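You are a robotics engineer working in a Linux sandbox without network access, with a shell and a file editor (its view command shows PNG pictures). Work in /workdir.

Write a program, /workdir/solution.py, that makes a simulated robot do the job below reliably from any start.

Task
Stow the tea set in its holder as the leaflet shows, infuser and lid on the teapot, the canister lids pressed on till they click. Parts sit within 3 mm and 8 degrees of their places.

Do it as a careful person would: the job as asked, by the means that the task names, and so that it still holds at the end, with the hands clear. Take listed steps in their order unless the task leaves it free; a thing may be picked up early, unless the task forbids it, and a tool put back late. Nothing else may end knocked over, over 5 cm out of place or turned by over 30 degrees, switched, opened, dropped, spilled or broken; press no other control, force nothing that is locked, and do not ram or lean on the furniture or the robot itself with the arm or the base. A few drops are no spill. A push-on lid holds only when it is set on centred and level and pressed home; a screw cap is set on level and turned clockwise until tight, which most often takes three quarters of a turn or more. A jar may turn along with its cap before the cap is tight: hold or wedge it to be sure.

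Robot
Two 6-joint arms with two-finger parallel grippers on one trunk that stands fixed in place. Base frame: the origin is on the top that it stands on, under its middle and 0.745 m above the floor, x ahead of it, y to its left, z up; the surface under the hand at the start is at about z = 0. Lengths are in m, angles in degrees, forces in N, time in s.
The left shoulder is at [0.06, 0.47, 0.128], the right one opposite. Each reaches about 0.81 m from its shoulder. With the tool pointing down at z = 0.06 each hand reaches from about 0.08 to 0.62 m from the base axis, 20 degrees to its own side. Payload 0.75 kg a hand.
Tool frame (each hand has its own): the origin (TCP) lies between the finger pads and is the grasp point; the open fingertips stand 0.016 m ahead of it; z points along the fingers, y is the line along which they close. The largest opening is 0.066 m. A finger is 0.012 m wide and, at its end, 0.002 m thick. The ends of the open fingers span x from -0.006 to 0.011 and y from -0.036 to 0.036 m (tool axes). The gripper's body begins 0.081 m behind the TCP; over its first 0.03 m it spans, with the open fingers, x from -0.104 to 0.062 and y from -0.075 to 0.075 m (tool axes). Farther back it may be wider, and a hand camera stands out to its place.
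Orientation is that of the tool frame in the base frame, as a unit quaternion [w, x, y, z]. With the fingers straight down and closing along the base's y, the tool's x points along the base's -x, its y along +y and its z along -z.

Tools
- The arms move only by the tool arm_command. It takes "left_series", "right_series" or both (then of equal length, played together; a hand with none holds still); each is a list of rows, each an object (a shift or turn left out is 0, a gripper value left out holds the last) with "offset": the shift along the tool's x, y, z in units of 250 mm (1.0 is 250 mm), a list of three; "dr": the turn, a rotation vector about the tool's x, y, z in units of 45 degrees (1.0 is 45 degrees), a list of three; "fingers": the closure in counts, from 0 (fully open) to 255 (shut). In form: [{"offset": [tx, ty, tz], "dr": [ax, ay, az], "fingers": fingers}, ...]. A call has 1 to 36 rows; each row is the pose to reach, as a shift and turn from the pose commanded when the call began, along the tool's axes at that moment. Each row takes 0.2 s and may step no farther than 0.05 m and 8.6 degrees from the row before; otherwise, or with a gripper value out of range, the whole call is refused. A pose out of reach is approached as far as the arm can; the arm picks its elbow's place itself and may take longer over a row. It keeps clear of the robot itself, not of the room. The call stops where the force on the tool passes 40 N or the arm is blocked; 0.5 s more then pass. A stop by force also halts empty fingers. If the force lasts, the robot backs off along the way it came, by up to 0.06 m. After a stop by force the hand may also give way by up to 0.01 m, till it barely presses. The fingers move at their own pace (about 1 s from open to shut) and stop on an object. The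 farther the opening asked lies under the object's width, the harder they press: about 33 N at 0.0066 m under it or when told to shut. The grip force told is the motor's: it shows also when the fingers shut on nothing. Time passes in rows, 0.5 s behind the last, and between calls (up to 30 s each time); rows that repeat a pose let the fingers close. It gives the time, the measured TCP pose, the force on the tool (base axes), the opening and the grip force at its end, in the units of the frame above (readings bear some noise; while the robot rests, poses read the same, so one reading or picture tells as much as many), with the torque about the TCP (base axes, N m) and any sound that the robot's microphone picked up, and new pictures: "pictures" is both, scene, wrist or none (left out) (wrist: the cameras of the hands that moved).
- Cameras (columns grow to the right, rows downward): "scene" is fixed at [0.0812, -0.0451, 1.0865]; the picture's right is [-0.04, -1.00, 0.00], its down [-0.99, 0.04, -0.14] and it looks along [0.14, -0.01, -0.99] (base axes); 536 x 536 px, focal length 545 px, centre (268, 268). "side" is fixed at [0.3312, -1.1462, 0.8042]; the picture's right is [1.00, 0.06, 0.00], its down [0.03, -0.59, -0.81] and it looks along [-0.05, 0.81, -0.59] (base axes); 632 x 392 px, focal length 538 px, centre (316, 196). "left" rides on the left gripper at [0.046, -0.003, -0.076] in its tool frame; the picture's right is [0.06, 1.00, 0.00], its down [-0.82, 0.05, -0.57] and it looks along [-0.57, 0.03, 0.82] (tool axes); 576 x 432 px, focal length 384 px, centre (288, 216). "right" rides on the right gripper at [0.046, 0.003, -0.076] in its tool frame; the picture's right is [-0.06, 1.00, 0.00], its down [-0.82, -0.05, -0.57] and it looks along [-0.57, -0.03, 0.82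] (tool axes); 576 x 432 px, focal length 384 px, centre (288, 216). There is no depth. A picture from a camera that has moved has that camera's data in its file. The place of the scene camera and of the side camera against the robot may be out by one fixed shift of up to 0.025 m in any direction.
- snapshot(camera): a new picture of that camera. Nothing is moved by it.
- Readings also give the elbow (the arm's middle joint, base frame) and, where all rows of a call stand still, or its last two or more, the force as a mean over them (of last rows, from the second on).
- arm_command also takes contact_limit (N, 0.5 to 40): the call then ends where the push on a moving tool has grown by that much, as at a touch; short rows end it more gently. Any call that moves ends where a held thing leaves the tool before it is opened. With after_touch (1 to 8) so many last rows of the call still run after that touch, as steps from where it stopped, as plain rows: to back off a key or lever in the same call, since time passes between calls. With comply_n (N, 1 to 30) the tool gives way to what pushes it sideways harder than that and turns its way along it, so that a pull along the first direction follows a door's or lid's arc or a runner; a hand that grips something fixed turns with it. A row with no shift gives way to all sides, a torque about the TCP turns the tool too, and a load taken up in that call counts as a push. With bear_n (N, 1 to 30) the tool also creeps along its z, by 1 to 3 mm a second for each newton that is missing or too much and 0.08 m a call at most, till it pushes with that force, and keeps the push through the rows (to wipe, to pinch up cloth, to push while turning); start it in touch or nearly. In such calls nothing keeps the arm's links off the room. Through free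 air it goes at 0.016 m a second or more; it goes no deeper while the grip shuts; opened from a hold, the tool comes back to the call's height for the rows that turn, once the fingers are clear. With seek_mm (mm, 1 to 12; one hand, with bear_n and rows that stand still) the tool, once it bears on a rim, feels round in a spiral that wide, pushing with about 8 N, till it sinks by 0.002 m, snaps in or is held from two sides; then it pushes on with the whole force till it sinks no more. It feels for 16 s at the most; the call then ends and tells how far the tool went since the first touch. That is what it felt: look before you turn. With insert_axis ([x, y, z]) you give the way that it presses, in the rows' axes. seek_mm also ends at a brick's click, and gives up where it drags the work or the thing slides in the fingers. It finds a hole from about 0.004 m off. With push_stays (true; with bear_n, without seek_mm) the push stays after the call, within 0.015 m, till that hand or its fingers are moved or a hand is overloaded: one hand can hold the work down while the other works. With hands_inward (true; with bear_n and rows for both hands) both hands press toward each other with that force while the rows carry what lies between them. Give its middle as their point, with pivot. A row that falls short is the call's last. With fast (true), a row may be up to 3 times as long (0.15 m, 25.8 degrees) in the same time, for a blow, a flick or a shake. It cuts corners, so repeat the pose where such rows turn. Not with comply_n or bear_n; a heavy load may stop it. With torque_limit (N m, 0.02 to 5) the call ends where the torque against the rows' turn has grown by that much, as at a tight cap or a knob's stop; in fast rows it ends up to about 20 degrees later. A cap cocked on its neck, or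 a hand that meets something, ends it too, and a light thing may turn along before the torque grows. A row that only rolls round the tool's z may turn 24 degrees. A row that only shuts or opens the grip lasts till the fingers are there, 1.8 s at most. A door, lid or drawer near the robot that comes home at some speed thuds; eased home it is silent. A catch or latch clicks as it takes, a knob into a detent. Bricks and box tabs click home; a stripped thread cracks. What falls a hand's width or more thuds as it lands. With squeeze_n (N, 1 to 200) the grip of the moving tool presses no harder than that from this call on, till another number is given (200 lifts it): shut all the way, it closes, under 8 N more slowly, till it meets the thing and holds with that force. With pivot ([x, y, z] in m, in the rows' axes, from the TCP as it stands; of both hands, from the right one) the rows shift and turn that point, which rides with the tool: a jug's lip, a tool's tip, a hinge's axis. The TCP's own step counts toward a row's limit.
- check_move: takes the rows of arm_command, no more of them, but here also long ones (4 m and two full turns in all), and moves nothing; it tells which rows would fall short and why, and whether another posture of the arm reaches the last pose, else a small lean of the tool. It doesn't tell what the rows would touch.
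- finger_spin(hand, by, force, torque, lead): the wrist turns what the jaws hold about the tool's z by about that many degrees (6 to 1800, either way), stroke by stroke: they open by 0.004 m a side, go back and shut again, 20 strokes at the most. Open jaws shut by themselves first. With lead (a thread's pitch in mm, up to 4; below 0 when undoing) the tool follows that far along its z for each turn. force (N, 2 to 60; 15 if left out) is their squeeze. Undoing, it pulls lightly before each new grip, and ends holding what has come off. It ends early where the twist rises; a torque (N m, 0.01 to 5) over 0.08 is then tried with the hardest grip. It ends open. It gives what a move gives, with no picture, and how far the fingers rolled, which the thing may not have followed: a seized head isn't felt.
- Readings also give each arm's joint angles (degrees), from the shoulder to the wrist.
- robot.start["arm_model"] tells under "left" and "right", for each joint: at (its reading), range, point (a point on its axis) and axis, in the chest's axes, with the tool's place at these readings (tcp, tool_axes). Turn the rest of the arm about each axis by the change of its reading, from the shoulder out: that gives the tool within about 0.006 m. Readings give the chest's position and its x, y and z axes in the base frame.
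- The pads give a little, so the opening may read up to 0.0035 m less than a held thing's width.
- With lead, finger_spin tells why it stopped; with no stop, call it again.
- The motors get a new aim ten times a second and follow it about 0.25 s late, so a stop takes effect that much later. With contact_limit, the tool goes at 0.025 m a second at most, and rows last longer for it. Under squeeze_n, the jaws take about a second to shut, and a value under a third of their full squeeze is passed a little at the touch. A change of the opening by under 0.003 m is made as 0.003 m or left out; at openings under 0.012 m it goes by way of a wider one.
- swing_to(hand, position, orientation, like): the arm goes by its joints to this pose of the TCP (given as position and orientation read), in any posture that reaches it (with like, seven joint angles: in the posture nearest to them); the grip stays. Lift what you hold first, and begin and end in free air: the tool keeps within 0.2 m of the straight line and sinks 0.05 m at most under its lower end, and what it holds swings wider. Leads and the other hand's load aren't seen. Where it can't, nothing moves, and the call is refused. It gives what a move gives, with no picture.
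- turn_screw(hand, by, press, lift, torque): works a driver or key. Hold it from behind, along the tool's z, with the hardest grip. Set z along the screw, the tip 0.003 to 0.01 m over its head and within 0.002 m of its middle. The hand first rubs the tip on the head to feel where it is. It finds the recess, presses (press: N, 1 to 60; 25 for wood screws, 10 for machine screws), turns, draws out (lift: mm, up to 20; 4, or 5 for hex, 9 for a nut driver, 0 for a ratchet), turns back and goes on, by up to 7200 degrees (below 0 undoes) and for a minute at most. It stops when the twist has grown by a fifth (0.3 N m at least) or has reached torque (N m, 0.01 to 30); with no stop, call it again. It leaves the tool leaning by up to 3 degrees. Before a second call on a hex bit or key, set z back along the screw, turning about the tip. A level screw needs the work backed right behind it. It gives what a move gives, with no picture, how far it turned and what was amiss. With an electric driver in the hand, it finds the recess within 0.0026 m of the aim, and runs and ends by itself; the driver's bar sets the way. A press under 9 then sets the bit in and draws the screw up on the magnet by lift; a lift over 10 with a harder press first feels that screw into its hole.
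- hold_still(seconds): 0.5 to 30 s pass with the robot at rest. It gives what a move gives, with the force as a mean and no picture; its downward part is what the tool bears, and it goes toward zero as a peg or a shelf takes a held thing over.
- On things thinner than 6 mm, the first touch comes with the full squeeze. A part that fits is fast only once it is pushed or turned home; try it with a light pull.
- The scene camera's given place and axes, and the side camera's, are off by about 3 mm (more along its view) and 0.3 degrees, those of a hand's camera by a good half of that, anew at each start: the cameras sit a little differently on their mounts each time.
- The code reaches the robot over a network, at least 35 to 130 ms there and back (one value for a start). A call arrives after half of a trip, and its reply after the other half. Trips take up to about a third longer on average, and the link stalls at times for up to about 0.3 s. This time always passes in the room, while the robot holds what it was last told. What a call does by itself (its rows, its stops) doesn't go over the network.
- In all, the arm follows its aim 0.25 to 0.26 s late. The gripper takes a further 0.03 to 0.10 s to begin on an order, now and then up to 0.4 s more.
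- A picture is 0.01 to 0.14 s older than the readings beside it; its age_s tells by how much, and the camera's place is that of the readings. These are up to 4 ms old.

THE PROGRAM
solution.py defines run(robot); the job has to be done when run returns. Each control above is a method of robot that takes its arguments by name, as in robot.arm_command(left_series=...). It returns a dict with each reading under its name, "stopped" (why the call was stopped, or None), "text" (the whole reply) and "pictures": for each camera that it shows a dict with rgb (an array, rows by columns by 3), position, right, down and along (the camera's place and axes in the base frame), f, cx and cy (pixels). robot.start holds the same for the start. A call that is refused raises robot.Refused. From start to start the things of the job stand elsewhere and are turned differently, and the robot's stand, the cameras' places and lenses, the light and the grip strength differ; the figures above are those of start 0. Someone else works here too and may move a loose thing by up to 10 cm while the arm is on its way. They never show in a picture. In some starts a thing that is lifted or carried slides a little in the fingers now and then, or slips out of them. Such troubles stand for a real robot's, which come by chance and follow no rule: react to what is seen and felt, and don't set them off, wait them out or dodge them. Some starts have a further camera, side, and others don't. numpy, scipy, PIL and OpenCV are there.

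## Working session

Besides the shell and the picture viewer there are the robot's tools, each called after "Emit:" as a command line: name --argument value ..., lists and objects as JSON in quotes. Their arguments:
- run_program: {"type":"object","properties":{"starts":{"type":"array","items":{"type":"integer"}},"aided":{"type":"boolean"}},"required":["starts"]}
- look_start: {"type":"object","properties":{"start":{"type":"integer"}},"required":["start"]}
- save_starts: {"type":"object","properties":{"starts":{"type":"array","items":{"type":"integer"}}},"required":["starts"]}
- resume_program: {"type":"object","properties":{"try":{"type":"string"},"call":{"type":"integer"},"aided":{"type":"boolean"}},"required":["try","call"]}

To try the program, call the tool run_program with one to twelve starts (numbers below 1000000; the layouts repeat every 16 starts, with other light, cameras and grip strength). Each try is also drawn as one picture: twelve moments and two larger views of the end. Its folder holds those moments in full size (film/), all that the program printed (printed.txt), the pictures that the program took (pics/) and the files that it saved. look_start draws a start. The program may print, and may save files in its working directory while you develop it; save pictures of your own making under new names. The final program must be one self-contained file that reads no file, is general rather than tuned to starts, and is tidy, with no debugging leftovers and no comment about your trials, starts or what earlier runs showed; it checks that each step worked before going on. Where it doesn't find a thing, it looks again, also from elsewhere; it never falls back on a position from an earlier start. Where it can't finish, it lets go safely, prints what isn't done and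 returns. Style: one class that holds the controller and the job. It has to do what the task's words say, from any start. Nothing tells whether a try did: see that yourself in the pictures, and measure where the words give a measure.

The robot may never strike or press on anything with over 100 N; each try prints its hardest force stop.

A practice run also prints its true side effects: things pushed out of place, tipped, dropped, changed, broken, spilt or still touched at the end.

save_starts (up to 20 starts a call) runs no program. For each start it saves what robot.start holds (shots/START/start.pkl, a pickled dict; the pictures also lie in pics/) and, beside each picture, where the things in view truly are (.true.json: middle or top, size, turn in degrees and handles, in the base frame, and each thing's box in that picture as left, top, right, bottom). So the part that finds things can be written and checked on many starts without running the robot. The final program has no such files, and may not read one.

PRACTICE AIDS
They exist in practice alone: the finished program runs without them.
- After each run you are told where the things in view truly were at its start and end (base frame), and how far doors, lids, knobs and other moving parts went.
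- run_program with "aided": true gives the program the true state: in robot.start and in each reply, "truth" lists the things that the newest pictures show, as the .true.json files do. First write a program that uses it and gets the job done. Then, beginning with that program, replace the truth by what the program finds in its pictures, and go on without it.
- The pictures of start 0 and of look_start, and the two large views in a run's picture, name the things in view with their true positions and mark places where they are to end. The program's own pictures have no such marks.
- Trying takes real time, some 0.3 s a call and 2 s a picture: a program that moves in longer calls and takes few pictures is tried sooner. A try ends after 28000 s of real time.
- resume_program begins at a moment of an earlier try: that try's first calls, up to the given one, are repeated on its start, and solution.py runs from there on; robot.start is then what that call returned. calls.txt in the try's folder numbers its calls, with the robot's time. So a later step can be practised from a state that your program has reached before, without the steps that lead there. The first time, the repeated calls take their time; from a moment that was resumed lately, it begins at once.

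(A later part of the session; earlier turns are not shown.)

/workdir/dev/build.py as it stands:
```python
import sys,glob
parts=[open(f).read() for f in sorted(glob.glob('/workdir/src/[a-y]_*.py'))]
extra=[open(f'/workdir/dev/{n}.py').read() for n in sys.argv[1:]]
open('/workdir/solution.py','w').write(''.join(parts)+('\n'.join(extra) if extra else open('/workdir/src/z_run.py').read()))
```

```bash
cd /workdir; cat src/h_handling.py
```

```text
    # --------------------------------------------------------------------------------- planning

    def effort(self, arm, room, poses, opening):
        """How awkward the worst of the poses is for the arm; infinite where it cannot take one.

        The work is done at the first pose, which should differ from those tried before. The last one is to
        look from, with the fingers wide open.
        """
        postures = [true_joints(arm.hand, pose, arm.error) for pose in poses]
        if not all(map(in_range, postures)):
            return np.inf
        openings = [opening] * (len(poses) - 1) + [FULL_OPENING]
        gap = min(hand_clearance(room, arm.hand, *each) for each in zip(poses, postures, openings))
        if gap < 1.5 * MM:
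            return np.inf
        _, _, elbow, forearm, pitch, roll = postures[0] / DEG
        elbow = min(elbow, min(joints[2] for joints in postures) / DEG + 10)
        strain = np.array([max(0.014 - gap, 0) / 0.004, roll / 100, forearm / 50,
                           max(55 - elbow, 0) / 18, max(40 - pitch, 0) / 12])
        return strain @ strain + sum(4 * np.exp(-unlike(poses[0], pose) ** 2) for other, pose in self.tried if other is arm)

    def beneath(self, pose):
        """The placed things that a thing with this pose rests on."""
        return [thing for thing in self.placed_things() if apart(thing.pose, pose) < 0.012]

    def plan(self, thing, start, goal, depth, holds):
        """The easiest grip with which one hand takes the thing from the start to the goal."""
        def efforts(pose, room, height, opening):
            slants = [slant_of(pose @ grip) for grip in grips]
            return np.array([(slant / 20) ** 2 + self.effort(arm, room, stations(kind, pose, grip, height), opening)
                             if slant < MOST_SLANT else np.inf for grip, slant in zip(grips, slants)])

        kind = KINDS[thing.kind]
        rooms = [self.room(thing, *self.beneath(pose)) for pose in (start, goal)]
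        best = Record(effort=np.inf)
        for hold in holds:
            effort = 3 * (hold is not holds[0])
            for (lean, least_slant), arm in itertools.product(leans_for(hold, start, goal), self.arms.values()):
                if effort + (least_slant / 20) ** 2 >= best.effort:
                    break
                grips = [grip_on(hold, turn * DEG, lean * DEG) for turn in kind.turns or range(0, 360, 15)]
                taking = effort + efforts(start, rooms[0], 0.03, wide(hold))
                if taking.min() >= best.effort:
                    continue
                leaving = efforts(goal, rooms[1], depth + HOVER, loose(hold))
                first, last = (np.argmin(taking + leaving),) * 2 if kind.turns else (taking.argmin(), leaving.argmin())
                if taking[first] + leaving[last] < best.effort:
                    best = Record(effort=taking[first] + leaving[last], arm=arm, hold=hold, grip=grips[first],
                                  goal=goal @ grips[last] @ inv(grips[first]), aside=False)
        return best

    def free_spots(self, thing, near):
        """Spots on the table with room all round for the thing, the best first."""
        kind, room = KINDS[thing.kind], self.room(thing)
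        spots = np.array([(x, y, 0) for x in np.arange(0.1, 0.5, 0.015) for y in np.arange(-0.42, 0.43, 0.015)])
        gaps = clearance(room, spots + 0.005 * UP) - norm(kind.shape.hull[:, :2], axis=1).max()
        cost = norm(spots - near * (1, 1, 0), axis=1) / 0.1 + (np.maximum(0.04 - gaps, 0) / 0.015) ** 2
        cost[gaps < 0.008] = np.inf
        while np.isfinite(cost.min()):
            spot = spots[cost.argmin()]
            cost[norm(spots - spot, axis=1) < 0.05] = np.inf
            yield spot

    def route(self, thing, name):
        """The plan that takes the thing to its place, or first to a spot from which that is easier.

        A fallen thing that cannot be stood up in one move is laid down nearer to upright, or the other way round.
        The tongs are then let go with the hand on its side, which keeps them off the table.
        """
        seat, depth, holds = self.seat_of(name), PLACES[name].depth, KINDS[thing.kind].holds
        fallen, detour = tilt_of(thing.pose) > 20 * DEG, 4
        best = Record(effort=np.inf) if fallen else self.plan(thing, thing.pose, seat, depth, holds[:1])
        for tilt in (0, 30, 60, 90) if fallen else (0,):
            height = 0.027 * (name == "tongs" and tilt == 30)
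            goals = (resting(thing.kind, spot + height * UP, rotation) for spot in self.free_spots(thing, np.array([0.17, 0, 0]))
                     for rotation in tipped(thing.kind, tilt, 60))
            for number, goal in zip(range(36), goals):
                if best.effort < 2 * detour + fallen * number:
                    break
                onward = detour + (0 if tilt else self.plan(thing, goal, seat, depth, holds[:1]).effort)
                if onward < best.effort:
                    plan = self.plan(thing, thing.pose, goal, 0, holds)
                    plan.effort, plan.aside = plan.effort + onward, True
                    best = min(best, plan, key=lambda plan: plan.effort)
            if np.isfinite(best.effort):
                return best
        thing.doubtful = True
        raise Setback(f"no hand can take the {thing.kind} to its place")

    def seat_of(self, name):
        spot = PLACES[name]
        return (self.thing_at(spot.on).pose if spot.on else self.holder) @ spot.pose

    def thing_at(self, name):
        return next((thing for thing in self.things if thing.place == name), None)

    # --------------------------------------------------------------------------------- handling

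    def fit_thing(self, view, thing, guess, spread, pivot=None):
        """Fits a thing to the picture, leaving out what nearer things hide."""
        kind, view, eye = KINDS[thing.kind], masked(view), view.pose[:3, 3]
        distance = norm(middle_of(thing.kind, guess) - eye)
        self.hide_things(view, [other for other in self.things
                                if other is not thing and norm(middle_of(other.kind, other.pose) - eye) < distance])
        fit = fit_edges(view, kind.shape, guess, spread if kind.turns else (*spread[:5], 0), pivot, reach=5, restarts=12)
        self.trace("thing", view, kind.shape, fit, guess)
        fit.support *= fit.seen >= 25
        return fit

    def see_thing(self, view, thing, *spreads):
        """The thing's pose as it appears from here, within the first of the spreads that gives a fit, or None."""
        fits = (self.fit_thing(view, thing, thing.pose, spread) for spread in spreads)
        return next((fit.pose for fit in fits if fit.support > 0.42), None)

    def see_again(self, arm, thing, leeway):
        """Looks at a loose thing and takes over its pose; where it has gone, it is forgotten."""
        view, kind = self.look(arm), KINDS[thing.kind]
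        on_table = stands_on_table(thing)
        tilt = 0.4 if on_table else leeway
        pose = self.see_thing(view, thing, (leeway, leeway, leeway / (3 if on_table else 1), tilt, tilt, leeway))
        if pose is not None and thing.kind == "pitcher" and leeway > 3 and tilt_of(pose) < 20 * DEG:
            pose = fit_any_turn(view, thing.kind, pose, (1, 1, 0.5, 0.2, 0.2)).pose
        if pose is None or on_table and not colour_fits(view, kind, pose):
            self.forget(thing)
            self.take_stock(view)
            raise Setback(f"the {thing.kind} is not where it was")
        change, thing.pose = inv(thing.pose) @ pose, pose
        if norm(vector_of(change[:3, :3])) > 15 * DEG:
            raise Setback(f"the {thing.kind} is turned otherwise than it seemed")
        return view

    def pick(self, thing, plan):
        """Looks at the thing from close by, grips it and lifts it."""
        kind, arm, hold, grip = KINDS[thing.kind], plan.arm, plan.hold, plan.grip
        self.tried.append((arm, thing.pose @ grip))
        self.travel(arm, thing.pose @ look_at(kind, grip), FULL_OPENING)
        self.see_again(arm, thing, 6)
        above = backed_off(kind, grip, 0.012)
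        self.set_fingers(arm, wide(hold))
        self.glide(arm, thing.pose @ above)
        self.see_again(arm, thing, 2)
        self.steer(arm, PAD, carried(thing.pose @ above, PAD), thing.pose @ above, (2, 1))
        for stage in (between(above, grip, min(0.019 / norm((grip - above)[:3, 3]), 0.8)), grip):
            self.glide(arm, thing.pose @ stage, stride=0.012)
            if (inv(thing.pose @ stage) @ self.tool(arm))[2, 3] < -0.006:
                self.glide(arm, thing.pose @ look_at(kind, grip))
                raise Setback(f"the fingers met something on their way to the {thing.kind}")
        self.set_fingers(arm, 0)
        self.trace("gripped", arm, thing, grip)
        if abs(arm.width - hold.width) > 0.0065:
            self.set_fingers(arm, wide(hold))
            self.glide(arm, thing.pose @ look_at(kind, grip))
            raise Setback(f"the fingers missed the {thing.kind}")
        arm.held, arm.hold, arm.grip = thing, hold, inv(self.tool(arm)) @ thing.pose
        arm.grip[1, 3] -= carried(arm.grip @ hold.axes, hold.tip * UP)[1]
        self.glide(arm, lifted(arm, self.tool(arm), 0.025 if stands_on_table(thing) else 0.045))
        self.see_held(arm, self.look(arm))

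    def turns_for(self, arm, joints, points, targets, gauges):
        """The turns of the given joints that take points of the tool to their targets, as measured along the gauges."""
        turns = DEG * np.eye(6)[joints]
        here, *beside = (carried(true_tool(arm.hand, arm.joints + turn, arm.error), points) for turn in (0, *turns))
        effect = ((beside - here) @ gauges).reshape(len(turns), -1).T
        degrees = np.linalg.lstsq(effect, ((targets - here) @ gauges).ravel(), rcond=0.01)[0]
        return (np.clip(degrees, -8, 8) * (abs(degrees) > 0.08)) @ turns

    def steer(self, arm, points, targets, axes, tolerances):
        """Turns the wrist till points of the tool are on their targets; the other joints are too coarse for that.

        The tolerances (mm) hold along the x and y of the axes.
        """
        points, targets = np.atleast_2d(points, targets)
        gauges = axes[:3, :2] / tolerances / MM
        for round_ in range(9):
            miss = targets - carried(self.tool(arm), points)
            self.trace("steer", arm, points, targets)
            if abs(miss @ gauges).max() < 1 + round_ / 5:
                return
            if norm(miss.mean(0)) > 4.5 * MM or arm.joints[4] < 20 * DEG:
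                self.glide(arm, frame(miss.mean(0)) @ self.tool(arm))
            else:
                self.drive(arm, [arm.joints + 0.7 * self.turns_for(arm, [3, 4, 5][:1 + len(points)], points, targets, gauges)])

    def lower(self, arm, point, *targets):
        """Takes a point of the tool to the targets within the arm's upright plane, so that it stays abreast."""
        tool, across = self.tool(arm), about_z(arm.joints[0])[:, 1]
        shifts = [target - carried(tool, point) for target in targets]
        self.glide(arm, *[frame(shift - across * (shift @ across)) @ tool for shift in shifts], stride=0.006)

    def see_held(self, arm, view):
        """Measures how the thing sits in the fingers, where it may have slid or swung. Tells whether it could."""
        thing, pad = arm.held, carried(view.tool, PAD)
        best = self.fit_thing(view, thing, view.tool @ arm.grip, (2, 2, 2, 3, 3, 2), pad)
        if thing.kind == "tongs":
            # Their height and slope hardly show from here, and are left as they were unless that fits worse.
            unmoved = self.fit_thing(view, thing, view.tool @ arm.grip, (0.5, 2, 0.1, 0.5, 0.1, 2), pad)
            best = unmoved if unmoved.support > best.support - 0.12 else best
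        if best.support < 0.66:
            twists = [np.r_[0, 0, 0, angle * DEG * view.tool[:3, 1]] for angle in (0, 10, -10, 20, -20, 32, -32, 45, -45)]
            twists += [np.r_[0, 0, -slide * MM, 0, 0, 0] for slide in (8, 15, 22)]
            fits = [self.fit_thing(view, thing, twisted(view.tool @ arm.grip, twist, pad), (4, 4, 5, 5, 5, 4), pad)
                    for twist in twists]
            best = max([best] + [fit for fit in fits if fit.support > best.support + 0.12], key=lambda fit: fit.support)
        if best.support > 0.45:
            thing.pose, arm.grip = best.pose, inv(view.tool) @ best.pose
        return best.support > 0.45

    def see_seat(self, view, seat, here):
        """The seat as it appears in this picture; where too little of the holder shows, as it did before (`here`)."""
        fit = self.see_holder(view, guess=here @ inv(seat) @ self.holder)
        self.trace("holder", view, fit, seat)
        if fit is None:
            self.follow_holder()
        return fit.pose @ inv(self.holder) @ seat if fit else here

    def sight(self, arm, seat, here):
        """Measures the held thing again, and gives the seat as this arm sees it."""
        view = self.look(arm)
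        if not self.see_held(arm, view):
            raise Setback(f"the {arm.held.kind} does not sit in the fingers as it did")
        return here if arm.held.kind == "tongs" else self.see_seat(view, seat, here)

    def rehearse(self, plan):
        """Sights the tongs' trench with the empty hand, as the shut fingers hide it."""
        self.travel(plan.arm, raised(plan.goal @ HEEL_FIRST, HOVER + 0.012) @ plan.grip, FULL_OPENING)
        return self.see_seat(self.look(plan.arm), plan.goal, plan.goal)

    def draw_up(self, arm, here):
        """Draws the tongs along by the wrist, till their dipped heel is against the end of the trench."""
        ends = carried(here @ frame((-0.002, 0, 0)), TONGS_ENDS)
        turns = self.turns_for(arm, [3, 4, 5], carried(arm.grip, TONGS_ENDS), ends, here[:3, :2])
        self.drive(arm, [arm.joints + share * turns for share in (0.25, 0.5, 0.75, 1)])
        self.trace("laid", arm, here)

    def insert(self, arm, seat, here, depth):
        """Lines the held thing up over its seat and lowers it in. Gives the seat as this arm sees it."""
        def height():
            return (inv(here) @ self.tool(arm) @ arm.grip)[2, 3]

        def over(level):
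            return raised(here @ entry, level)

        def sink(*levels):
            self.lower(arm, arm.grip[:3, 3], *[over(level)[:3, 3] for level in levels])
            self.trace("lowered", arm, over(0), levels[-1])
            return height()

        tongs = arm.held.kind == "tongs"
        entry = HEEL_FIRST if tongs else np.eye(4)
        self.tried.append((arm, seat @ inv(arm.grip)))
        self.travel(arm, over(depth + HOVER) @ inv(arm.grip))
        for _ in range(4):
            here = self.sight(arm, seat, here)
            tool = raised(here, 0.003) @ inv(arm.grip)
            joints = true_joints(arm.hand, tool, arm.error)
            if hand_clearance(self.room(*self.beneath(seat)), arm.hand, tool, joints, loose(arm.hold)) < -1.5 * MM:
                raise Setback(f"the {arm.held.kind} has slid too far in the fingers")
            self.glide(arm, over(depth + 0.011) @ inv(arm.grip), stride=0.008)
            here = self.sight(arm, seat, here)
            sink(depth + 0.005)
            brink = over(depth + 0.005)
            if tongs:
                self.steer(arm, carried(arm.grip, TONGS_ENDS), carried(brink, TONGS_ENDS), here, (1, 0.4))
                sink(0.001)
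                self.draw_up(arm, here)
                self.lower(arm, arm.grip[:3, 3], here[:3, 3] - 0.003 * UP)
                self.trace("lowered", arm, here, -0.003)
            else:
                self.steer(arm, arm.grip[:3, 3], brink[:3, 3], about_z(arm.joints[0]), (0.6, 0.4))
                if sink(depth - 0.005) < depth - 0.002 or sink(depth - 0.008) < depth - 0.002:
                    sink(-0.002)
            if height() < 0.0035:
                return here
            self.glide(arm, raised(self.tool(arm), over(depth + HOVER)[2, 3] - here[2, 3] - height()))
        raise Setback(f"the {arm.held.kind} does not go into its place")

    def press(self, arm, point, target, depths):
        """Bears down by steps till the click is heard, then takes the load off."""
        for depth in depths:
            if self.filling not in self.clicked:
                self.lower(arm, point, target - depth * MM * UP)
                self.trace("pressed", arm, depth)
        self.drive(arm, [arm.joints], afresh=True)

    def release(self, arm):
        thing, kind, grip = arm.held, KINDS[arm.held.kind], inv(arm.grip)
        thing.pose, arm.held = self.tool(arm) @ arm.grip, None
        self.set_fingers(arm, loose(arm.hold))
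        self.glide(arm, thing.pose @ backed_off(kind, grip, 0.008), stride=0.012)
        self.glide(arm, thing.pose @ look_at(kind, grip))
        self.set_fingers(arm, FULL_OPENING)

    def set_down(self, arm, spot):
        """Sets the held thing on the table. One that is not upright settles as it will, and has to be found again."""
        thing = arm.held
        self.tried.append((arm, spot @ inv(arm.grip)))
        self.travel(arm, raised(spot, HOVER) @ inv(arm.grip))
        self.see_held(arm, self.look(arm))
        self.glide(arm, raised(spot, 0.007) @ inv(arm.grip), stride=0.008)
        self.lower(arm, arm.grip[:3, 3], spot[:3, 3] - 0.002 * UP)
        self.release(arm)
        if tilt_of(spot) > 5 * DEG:
            return self.forget(thing, fallen=True)
        thing.pose = laid_flat(thing.pose)
        self.see_again(arm, thing, 3)

    def is_seated(self, arm, thing, name):
        """Looks at a thing in its place and tells whether it sits right.

        One that has been put in anew and still looks a little off is judged more mildly, as is a lid that clicked.
        """
        view, seat = self.look(arm), self.seat_of(name)
        fit = self.see_holder(view)
        self.trace("holder", view, fit, seat)
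        pose = self.see_thing(view, thing, (2, 2, 2.5, 2.5, 2.5, 3), (5, 5, 5, 9, 9, 6))
        if pose is None:
            self.follow_holder()
            self.forget(thing, fallen=True)
            return False
        thing.pose = self.holder @ inv(fit.pose) @ pose if fit else pose
        miss = inv(seat) @ thing.pose
        self.trace("seated", name, miss)
        turn = abs(yaw_of(miss)) if KINDS[thing.kind].turns else 0
        slope = abs(miss[2, 0]) if name == "tongs" else 0
        fault = max(norm(miss[:2, 3]) / 0.0028, miss[2, 3] / 0.0024, tilt_of(miss) / (4 * DEG), turn / (5 * DEG), slope / (1.3 * DEG))
        if fault > (2 if name in self.clicked else 1 + 0.25 * self.doubts[name]):
            self.doubts[name] += 1
            return False
        thing.pose = laid_flat(thing.pose, seat[2, 3])
        return True

    def press_with_fingertips(self, arm, lid):
        """Presses on the middle of a lid with the shut fingers, and goes back to where it looked from."""
        back, top = self.tool(arm), carried(lid, CANISTER_LID.height * UP)
        self.set_fingers(arm, 0)
        self.glide(arm, frame(top + 0.008 * UP - carried(back, FINGERTIP)) @ back)
        self.steer(arm, FINGERTIP, top + 0.008 * UP, lid, (1.5, 1.5))
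        self.press(arm, FINGERTIP, top, (3, 6, 9, 12, 15))
        self.glide(arm, back)
        self.set_fingers(arm, FULL_OPENING)

    def put(self, arm, name, seat, here):
        """Puts the held thing in its place; a canister's lid is pressed on."""
        thing, self.filling = arm.held, name
        snaps = KINDS[thing.kind].shape is CANISTER_LID
        here = self.insert(arm, seat, here, PLACES[name].depth)
        if snaps:
            self.press(arm, arm.grip[:3, 3], here[:3, 3], (4, 6, 8))
        self.release(arm)
        if name == "tongs":
            arm = self.face(middle_of(name, seat), yaw_of(self.holder) + DEG * np.array([0, 8, -8]), (30, 25, 35), 0.15)
        seated = self.is_seated(arm, thing, name)
        if seated and snaps and name not in self.clicked:
            self.press_with_fingertips(arm, here)
            seated = name in self.clicked and self.is_seated(arm, thing, name)
        if not seated:
            raise Setback(f"the {name} does not sit right")
        thing.place, thing.lookout = name, (arm, inv(self.holder) @ self.tool(arm))

    def review(self, thing):
        """Looks once more at a placed thing, which a later move may have touched."""
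        arm, pose = thing.lookout
        self.travel(arm, self.holder @ pose, FULL_OPENING)
        if not self.is_seated(arm, thing, thing.place):
            thing.place = None
```

```bash
cd /workdir; cat src/i_job.py src/z_run.py; cat dev/devcls.py dev/x_all.py dev/x_drop.py dev/ed.py dev/sd.sh dev/sb.sh
```

```text
    # -------------------------------------------------------------------------------------- job

    def search(self, kind, height):
        """Sweeps the table till no part of this kind is missing. Once a thing has fallen, any may lie on its side."""
        for thing in [thing for thing in self.loose_things() if thing.kind in self.surplus()]:
            self.last_seen.setdefault(kind, thing.pose[:3, 3])
            self.forget(thing)
        examined = []
        for view in self.sweep(height, self.last_seen.get(kind)):
            self.take_stock(view)
            for thing in itertools.chain(self.loose_things(kind), self.strays(view, kind) if self.fallen else ()):
                if thing.doubtful:
                    middle = middle_of(kind, thing.pose)
                    self.things = [other for other in self.things if other is not thing]
                    if all(norm(middle - spot) > 0.02 for spot in examined):
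                        examined.append(middle)
                        self.things.append(thing)
                        self.examine(thing)
                if kind not in self.missing() and not any(other.doubtful for other in self.loose_things(kind)):
                    return
        self.fallen.add(kind)

    def find(self, name):
        """A loose thing for this place, first one that is not standing on the table. A missing one is searched for."""
        kind = PLACES[name].kind
        for thing in self.loose_things(kind):
            if thing.doubtful and not self.beneath(thing.pose):
                self.examine(thing)
        for height in (0.2, 0.25, 0.16):
            if kind in self.missing():
                self.search(kind, height)
        if not self.loose_things(kind):
            raise Lost(f"the {kind} is nowhere to be seen")
        return min(self.loose_things(kind), key=lambda thing: (
            2 - thing.pose[1, 3] if stands_on_table(thing) else apart(thing.pose, self.seat_of(name))))

    def recover(self):
        """After a setback: gets the arms in step, stands down what is still held and lifts the hands."""
        for arm in self.arms.values():
            if not arm.in_step:
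                self.get_in_step(arm)
            if arm.held:
                self.set_fingers(arm, 0)
                arm.held.pose = self.tool(arm) @ arm.grip
                if arm.width < 0.4 * arm.hold.width:
                    self.forget(arm.held, fallen=True)
                    arm.held = None
            if not arm.parked:
                with suppress(NoWay):
                    self.glide(arm, lifted(arm, self.tool(arm), np.clip(0.13 - self.tool(arm)[2, 3], 0.005, 0.06)))
            if arm.held:
                self.set_down(arm, self.spot_for_held(arm))

    def spot_for_held(self, arm):
        """Where the held thing can be set down: upright, or else as it hangs under the hand."""
        thing, room, grip = arm.held, self.room(), inv(arm.grip)
        for rotation in (np.eye(3), pointing_down(0) @ arm.grip[:3, :3]):
            for spot in self.free_spots(thing, SHOULDER[arm.hand] * (0, 0.5, 0) + (0.25, 0, 0)):
                poses = [resting(thing.kind, spot, about_z(turn * DEG) @ rotation) for turn in range(0, 360, 20)]
                efforts = [self.effort(arm, room, stations(KINDS[thing.kind], pose, grip, HOVER), loose(arm.hold)) for pose in poses]
                if min(efforts) < 5 + self.attempt:
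                    return poses[np.argmin(efforts)]
        raise Setback(f"there is no room to set the {thing.kind} down")

    def stow(self, name):
        """Takes one part to its place, by way of spots on the table where need be."""
        for _ in range(5):
            thing = self.find(name)
            thing.doubtful = self.attempt >= 3
            plan = self.route(thing, name)
            self.trace("plan", name, thing, plan)
            here = self.rehearse(plan) if name == "tongs" and not plan.aside else plan.goal
            self.pick(thing, plan)
            if not plan.aside:
                return self.put(plan.arm, name, plan.goal, here)
            self.set_down(plan.arm, plan.goal)
        raise Setback(f"the {name} gets no nearer to its place")

    def withdraw(self):
        for arm in self.arms.values():
            self.park(arm)

    def persist(self, step, *what):
        """Does a step, and after a setback recovers and tries again. Tells whether the step is done."""
        self.tried = []
        for self.attempt in range(10):
            try:
                if self.trouble:
                    self.recover()
                self.trouble = None
                step(*what)
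                return True
            except (Setback, self.robot.Refused) as setback:
                self.trace("setback", setback)
                self.trouble = setback
                if isinstance(setback, Lost):
                    break
        print(f"Gave up a step: {self.trouble}.")
        return False

    def undone(self):
        return [name for name in PLACES if not self.thing_at(name)]

    def uppermost(self):
        """The placed things with nothing on them, sorted by the hand that put them there."""
        covered = [PLACES[thing.place].on for thing in self.placed_things()]
        return sorted((thing for thing in self.placed_things() if thing.place not in covered),
                      key=lambda thing: thing.lookout[0].hand)

    def run(self):
        if self.persist(self.get_bearings):
            self.persist(self.survey)
            for _ in range(3):
                for name in self.undone():
                    if PLACES[name].on not in self.undone():
                        self.persist(self.stow, name)
                for thing in self.uppermost():
                    self.persist(self.review, thing)
                if not self.undone():
                    break
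        self.persist(self.withdraw)
        print(f"Not done: {', '.join(self.undone())}." if self.undone() else "The tea set is stowed.")

    def trace(self, *what):
        pass


def run(robot):
    TeaSetStower(robot).run()

import pickle, time, traceback, os
from PIL import Image
np.set_printoptions(linewidth=200, suppress=True, precision=2)
def say(*a):
    with open('dbg.txt', 'a') as f: print(*a, file=f)
def d6(T, point=(0,0,0)): return np.r_[(carried(T, point) - point) * 1e3, vector_of(T[:3, :3]) / DEG].round(2)
class Spy:
    def __init__(s, robot): s.r = robot; s.start = robot.start; s.Refused = robot.Refused; s.log = [('start', {}, robot.start)]; s.truth = robot.start.get('truth'); s.t = 0; s.n = 0
    def __getattr__(s, name):
        def call(**kw):
            r = getattr(s.r, name)(**kw); s.n += 1; s.t = r.get('time', s.t)
            s.log.append((name, kw, {k: v for k, v in r.items() if k != 'pictures'}))
            if r.get('truth') is not None: s.truth = r['truth']
            s.last = r
            extra = [l for l in r['text'].split('\n') if not l.startswith(('time', 'left_', 'right_', 'chest', 'left joints allow', 'right joints allow', 'stops so far')) and l.strip()]
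            if name != 'snapshot' and extra: say('   #', s.n, name, ' | '.join(extra)[:400])
            return r
        return call
def draw(view,shape,pose,im=None,col=(255,0,0)):
    if im is None:
        im=np.clip((view.rgb/255.)**0.7*290,0,255).astype(np.uint8).copy(); im[(view.hidden>0)&(np.indices(view.hidden.shape).sum(0)%7==0)]=(120,0,120)
    px,n,_=outline_in(view,shape,pose,pose[:3,3]); s=in_sight(view,px)
    for p,ok in zip(px,s):
        if ok: cv2.circle(im,tuple(np.round((p-0.5)*16).astype(int)),14,col,-1,cv2.LINE_AA,4)
    return im
NAMES = {'clay teapot': 'teapot', 'tea infuser': 'infuser', 'tea pitcher': 'pitcher', 'black tea canister': 'black canister', 'gold tea canister': 'gold canister', 'pair of tea tongs': 'tongs'}
class Dev(TeaSetStower):
    def __init__(s, robot):
        s.views = {}; super().__init__(Spy(robot)); os.makedirs('dv', exist_ok=True)
    def look(s, arm):
        v = super().look(arm); v.n = s.robot.n; v.hand = arm.hand; v.width = arm.width; v.raw = s.robot.last['pictures'][arm.hand]['rgb']; v.im = None
        s.views[v.n] = dict(pose=v.pose, tool=v.tool, width=v.width, rgb=v.raw, hand=arm.hand, held=arm.held and arm.held.kind, grip=arm.grip, holder=s.holder, leaflet=s.leaflet, truth=s.robot.truth, things=[(t.kind,t.pose,t.place) for t in s.things])
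        return v
    def true(s, name):
        T = s.robot.truth or []; h = [t for t in T if 'holder' in t['name']]; t = [t for t in T if name in t['name']]
        if not h or not t: return ''
        Hd = standing(*h[0]['centre'][:2], 0, (h[0]['yaw'] + 90) * DEG); t = t[0]
        return 'TRUE %s yaw %.0f tilt %s' % (carried(inv(Hd), t['centre']) * 1e3 - (-96, 0, 32), t['yaw'] - h[0]['yaw'], t['tilt'])
    def near(s, k, pose):
        T = [x for x in s.robot.truth or [] if NAMES.get(x['name'], x['name']) == k]
        if not T: return ''
        t = min(T, key=lambda x: norm(x['centre'] - middle_of(k, pose))); return 'TRUE %s t%s' % (np.array(t['centre']) * 1e3, t['tilt'])
    def keep(s, v): Image.fromarray(v.im).save(f'dv/{v.n:04d}.jpg', quality=88)
    def trace(s, what, *a):
        pre = f'{s.robot.n:4d} {s.robot.t:6.1f}'
        if what == 'thing':
            v, shape, fit, guess = a; v.im = draw(v, shape, fit.pose, v.im); s.keep(v)
            say(pre, 'thing sup %.2f n %d' % (fit.support, fit.seen), d6(inv(guess) @ fit.pose), 'tilt %.1f' % (tilt_of(fit.pose) / DEG))
        elif what == 'holder':
            v, fit, seat = a
            if fit:
                m = Record(**{**vars(v), 'hidden': v.hidden.copy()}); s.hide_things(m, s.things)
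                v.im = draw(m, holder_shape([t.place for t in s.things if t.place]), fit.pose, v.im, (0, 255, 0)); s.keep(v)
                say(pre, 'holder sup %.2f n %d' % (fit.support, fit.seen), d6(inv(s.holder) @ fit.pose, carried(inv(s.holder), seat[:3, 3])))
            else: say(pre, 'holder None')
        elif what == 'steer':
            arm, pts, tg = a; say(pre, 'steer', ((carried(s.tool(arm), pts) - tg) @ about_z(arm.joints[0])).ravel() * 1e3)
        elif what == 'gripped':
            arm, thing, grip = a; say(pre, 'gripped', thing.kind, 'w %.1f' % (arm.width * 1e3), d6(inv(thing.pose @ grip) @ s.tool(arm)))
        elif what == 'lowered':
            arm, here, level = a; T = s.tool(arm) @ arm.grip; say(pre, 'lowered to %.1f' % (level * 1e3), np.r_[(T - here)[:3, 3] @ about_z(arm.joints[0]) * 1e3, vector_of(T[:3, :3] @ here[:3, :3].T) @ about_z(arm.joints[0]) / DEG], 'F', s.robot.last[arm.hand + '_force'], 'w %.1f' % (arm.width * 1e3))
        elif what == 'laid':
            arm, pose = a; say(pre, 'laid', carried(inv(pose) @ s.tool(arm) @ arm.grip, TONGS_ENDS).ravel() * 1e3 - TONGS_ENDS.ravel() * 1e3, 'F', s.robot.last[arm.hand + '_force'], s.true('tongs'))
        elif what == 'stock':
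            v, new = a; im = None
            for t in s.loose_things(): im = draw(v, KINDS[t.kind].shape, t.pose, im)
            if im is not None: v.im = im; s.keep(v)
            s.views[v.n]['sweep'] = True
            say(pre, 'stock', v.hand, [(t.kind, *(t.pose[:2, 3] * 1e3).round().astype(int).tolist(), round(t.evidence)) for t in new], 'missing', sum(s.missing().values()))
        elif what == 'strays':
            v, k, fits = a
            for f in fits: v.im = draw(v, KINDS[k].shape, f.pose, v.im, (0, 255, 255))
            if fits: s.keep(v)
            say(pre, 'strays', k, ['%s t%.0f %.2f/%.0f' % ((middle_of(k, f.pose) * 1e3).round(), tilt_of(f.pose) / DEG, f.support, evidence(f)) for f in fits], s.near(k, fits[0].pose) if fits else '')
        elif what == 'examined':
            t, vs, rs, best = a; k = t.kind
            for v, f in zip(vs, best):
                v.im = draw(v, KINDS[k].shape, f.pose); s.keep(v)
            if best:
                alt = {}
                for r in rs: key = int(round(tilt_of(r[0].pose) / DEG / 30) * 30); alt[key] = max(alt.get(key, 0), round(sum(map(evidence, r))))
                say(pre, 'EXAMINED', k, [v.n for v in vs], ['%s t%.0f %.2f/%.0f' % ((middle_of(k, f.pose) * 1e3).round(), tilt_of(f.pose) / DEG, f.support, evidence(f)) for f in best], alt, s.near(k, best[0].pose))
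        elif what == 'plan':
            name, t, p = a; say(pre, '===== PLAN', name, t.pose[:3, 3] * 1e3, p.arm.hand, 'effort %.1f lean %.0f' % (p.effort, np.arccos(-p.grip[2, 2]) / DEG), 'ASIDE %s t%.0f hold %d' % (p.goal[:2, 3], tilt_of(p.goal) / DEG, KINDS[t.kind].holds.index(p.hold)) if p.aside else '', 'cpu %.0f' % time.process_time())
        elif what == 'seated': say(pre, 'SEATED', a[0], d6(a[1]), 'tilt %.1f' % (tilt_of(a[1]) / DEG), s.true('tongs') if a[0] == 'tongs' else '')
        elif what == 'pressed': say(pre, 'pressed', a[1], 'F', s.robot.last[a[0].hand + '_force'])
        elif what == 'setback': say(pre, 'SETBACK', a[0])
        else: say(pre, what, *a)
    def get_bearings(s):
        super().get_bearings()
        say('holder', s.holder[:2, 3] * 1e3, yaw_of(s.holder) / DEG, 'leaflet', s.leaflet[:2, 3], s.leaflet_half)
        for arm in s.arms.values(): say(arm.hand, len(arm.sights), arm.error[:6] / DEG, arm.error[12:15] * 1e3, 'fr', arm.friction / DEG)
    def save(s):
        pickle.dump(s.robot.log, open('log.pkl', 'wb')); pickle.dump(s.views, open('views.pkl', 'wb'))

def run(robot):
    s = Dev(robot)
    try: s.run()
    except Exception: say(traceback.format_exc()); print(traceback.format_exc())
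    finally: s.save()

def drop(s, name, rng):
    k = PLACES[name].kind; t = s.find(name); on = rng.random() < ON_HOLDER; s.tried = []
    spots = [carried(s.holder, (rng.uniform(-.1, .03), rng.uniform(-.14, .14), 0.03)) for _ in range(12)] if on else list(itertools.islice(s.free_spots(t, np.array([rng.uniform(.15, .4), np.sign(t.pose[1, 3]) * 0.27, 0])), 6))
    spots = [p for p in spots if clearance(s.room(t), p[None] + 0.03 * UP)[0] > 0.028]
    for _ in range(30):
        if not spots: return
        tilt = rng.uniform(*TILTS.get(k, (50, 100))); R = tipped(k, tilt, 30); R = R[rng.integers(len(R))]
        p = s.plan(t, t.pose, resting(k, spots[rng.integers(len(spots))] + rng.uniform(.02, .04) * UP, R), 0, KINDS[k].holds[:1])
        if p.effort < 40: break
    else: return say('NO DROP', k)
    s.pick(t, p); arm = p.arm
    s.travel(arm, p.goal @ inv(arm.grip)); s.set_fingers(arm, FULL_OPENING); t.pose = s.tool(arm) @ arm.grip; arm.held = None; s.forget(t, fallen=True)
    s.glide(arm, s.tool(arm) @ frame((0, 0, -0.04)))
    say('>>>>> DROP', k, 'on holder' if on else 'on table', 'tilt %.0f' % tilt, t.pose[:3, 3] * 1e3); s.trouble = Setback('dropped')
ON_HOLDER = 0.25
TILTS = {'teapot': (5, 25), 'tongs': (50, 60), 'teapot lid': (30, 100)}
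DROPS = ['infuser', 'teapot lid', 'pitcher', 'gold lid', 'aroma cup 0', 'aroma cup 2', 'tasting cup 1', 'tasting cup 3', 'tongs']
def run(robot):
    s = Dev(robot); rng = np.random.default_rng(int(abs(robot.start['left_position'][0]) * 1e4))
    try:
        s.persist(s.get_bearings); s.persist(s.survey)
        for name in PLACES:
            if name not in DROPS + ['teapot', 'gold canister'] or PLACES[name].on in s.undone(): continue
            if name in DROPS: s.persist(drop, s, name, rng)
            say('<<<<< RESULT', name, s.persist(s.stow, name))
        s.persist(s.withdraw)
    except Exception: say(traceback.format_exc()); print(traceback.format_exc())
    finally: s.save()
def sub(f,a,b,n=1):
    s=open('/workdir/src/'+f).read(); assert s.count(a)>=1,(f,a); assert n is None or s.count(a)==n,(f,a,s.count(a)); open('/workdir/src/'+f,'w').write(s.replace(a,b))
def cut(f,a,b,new):
    "replace from the start of a up to (not including) the start of b"
    s=open('/workdir/src/'+f).read(); i=s.index(a); j=s.index(b,i) if b else len(s); open('/workdir/src/'+f,'w').write(s[:i]+new+s[j:])
G,S,X,K,R,F,C,H,J='a_geometry.py b_shapes.py c_edges.py d_kinds.py e_room.py f_finding.py g_class.py h_handling.py i_job.py'.split()
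for d in /workdir/runs/$1*; do echo "== ${d##*/}"; grep -E "DROP|RESULT.*False|EXAM|SETBACK|ASIDE|Trace|heard: [^s]" $d/dbg.txt | sed 's/; the commanded pose.*//; s/(the readings.*//; s/stopped in row.*hand)://; s/===== //; s/ cpu.*//; s/\[[0-9]*, [0-9]*\] //' | tr -s ' ' | cut -c1-${2:-165} | awk '{k=$0; sub(/^ *[0-9#]+ +[0-9.]+ /,"",k); k=substr(k,1,34); c[k]++; if(c[k]<=2) print}' ; done
for d in /workdir/runs/$1*; do echo "== ${d##*/}"; grep -E "SETBACK|#|Trace" $d/dbg.txt | grep -v "heard: snap$" | cut -c1-${2:-190} | awk '{k=$0; sub(/^ *[0-9#]+ +[0-9.]+ /,"",k); k=substr(k,1,45); c[k]++; if(c[k]<=2) print}' ; done
```

```bash
cd /workdir; cp -r src src_027; python dev/build.py devcls x_all; python -c "import ast;ast.parse(open('solution.py').read())"
```

```text
(no output)
```

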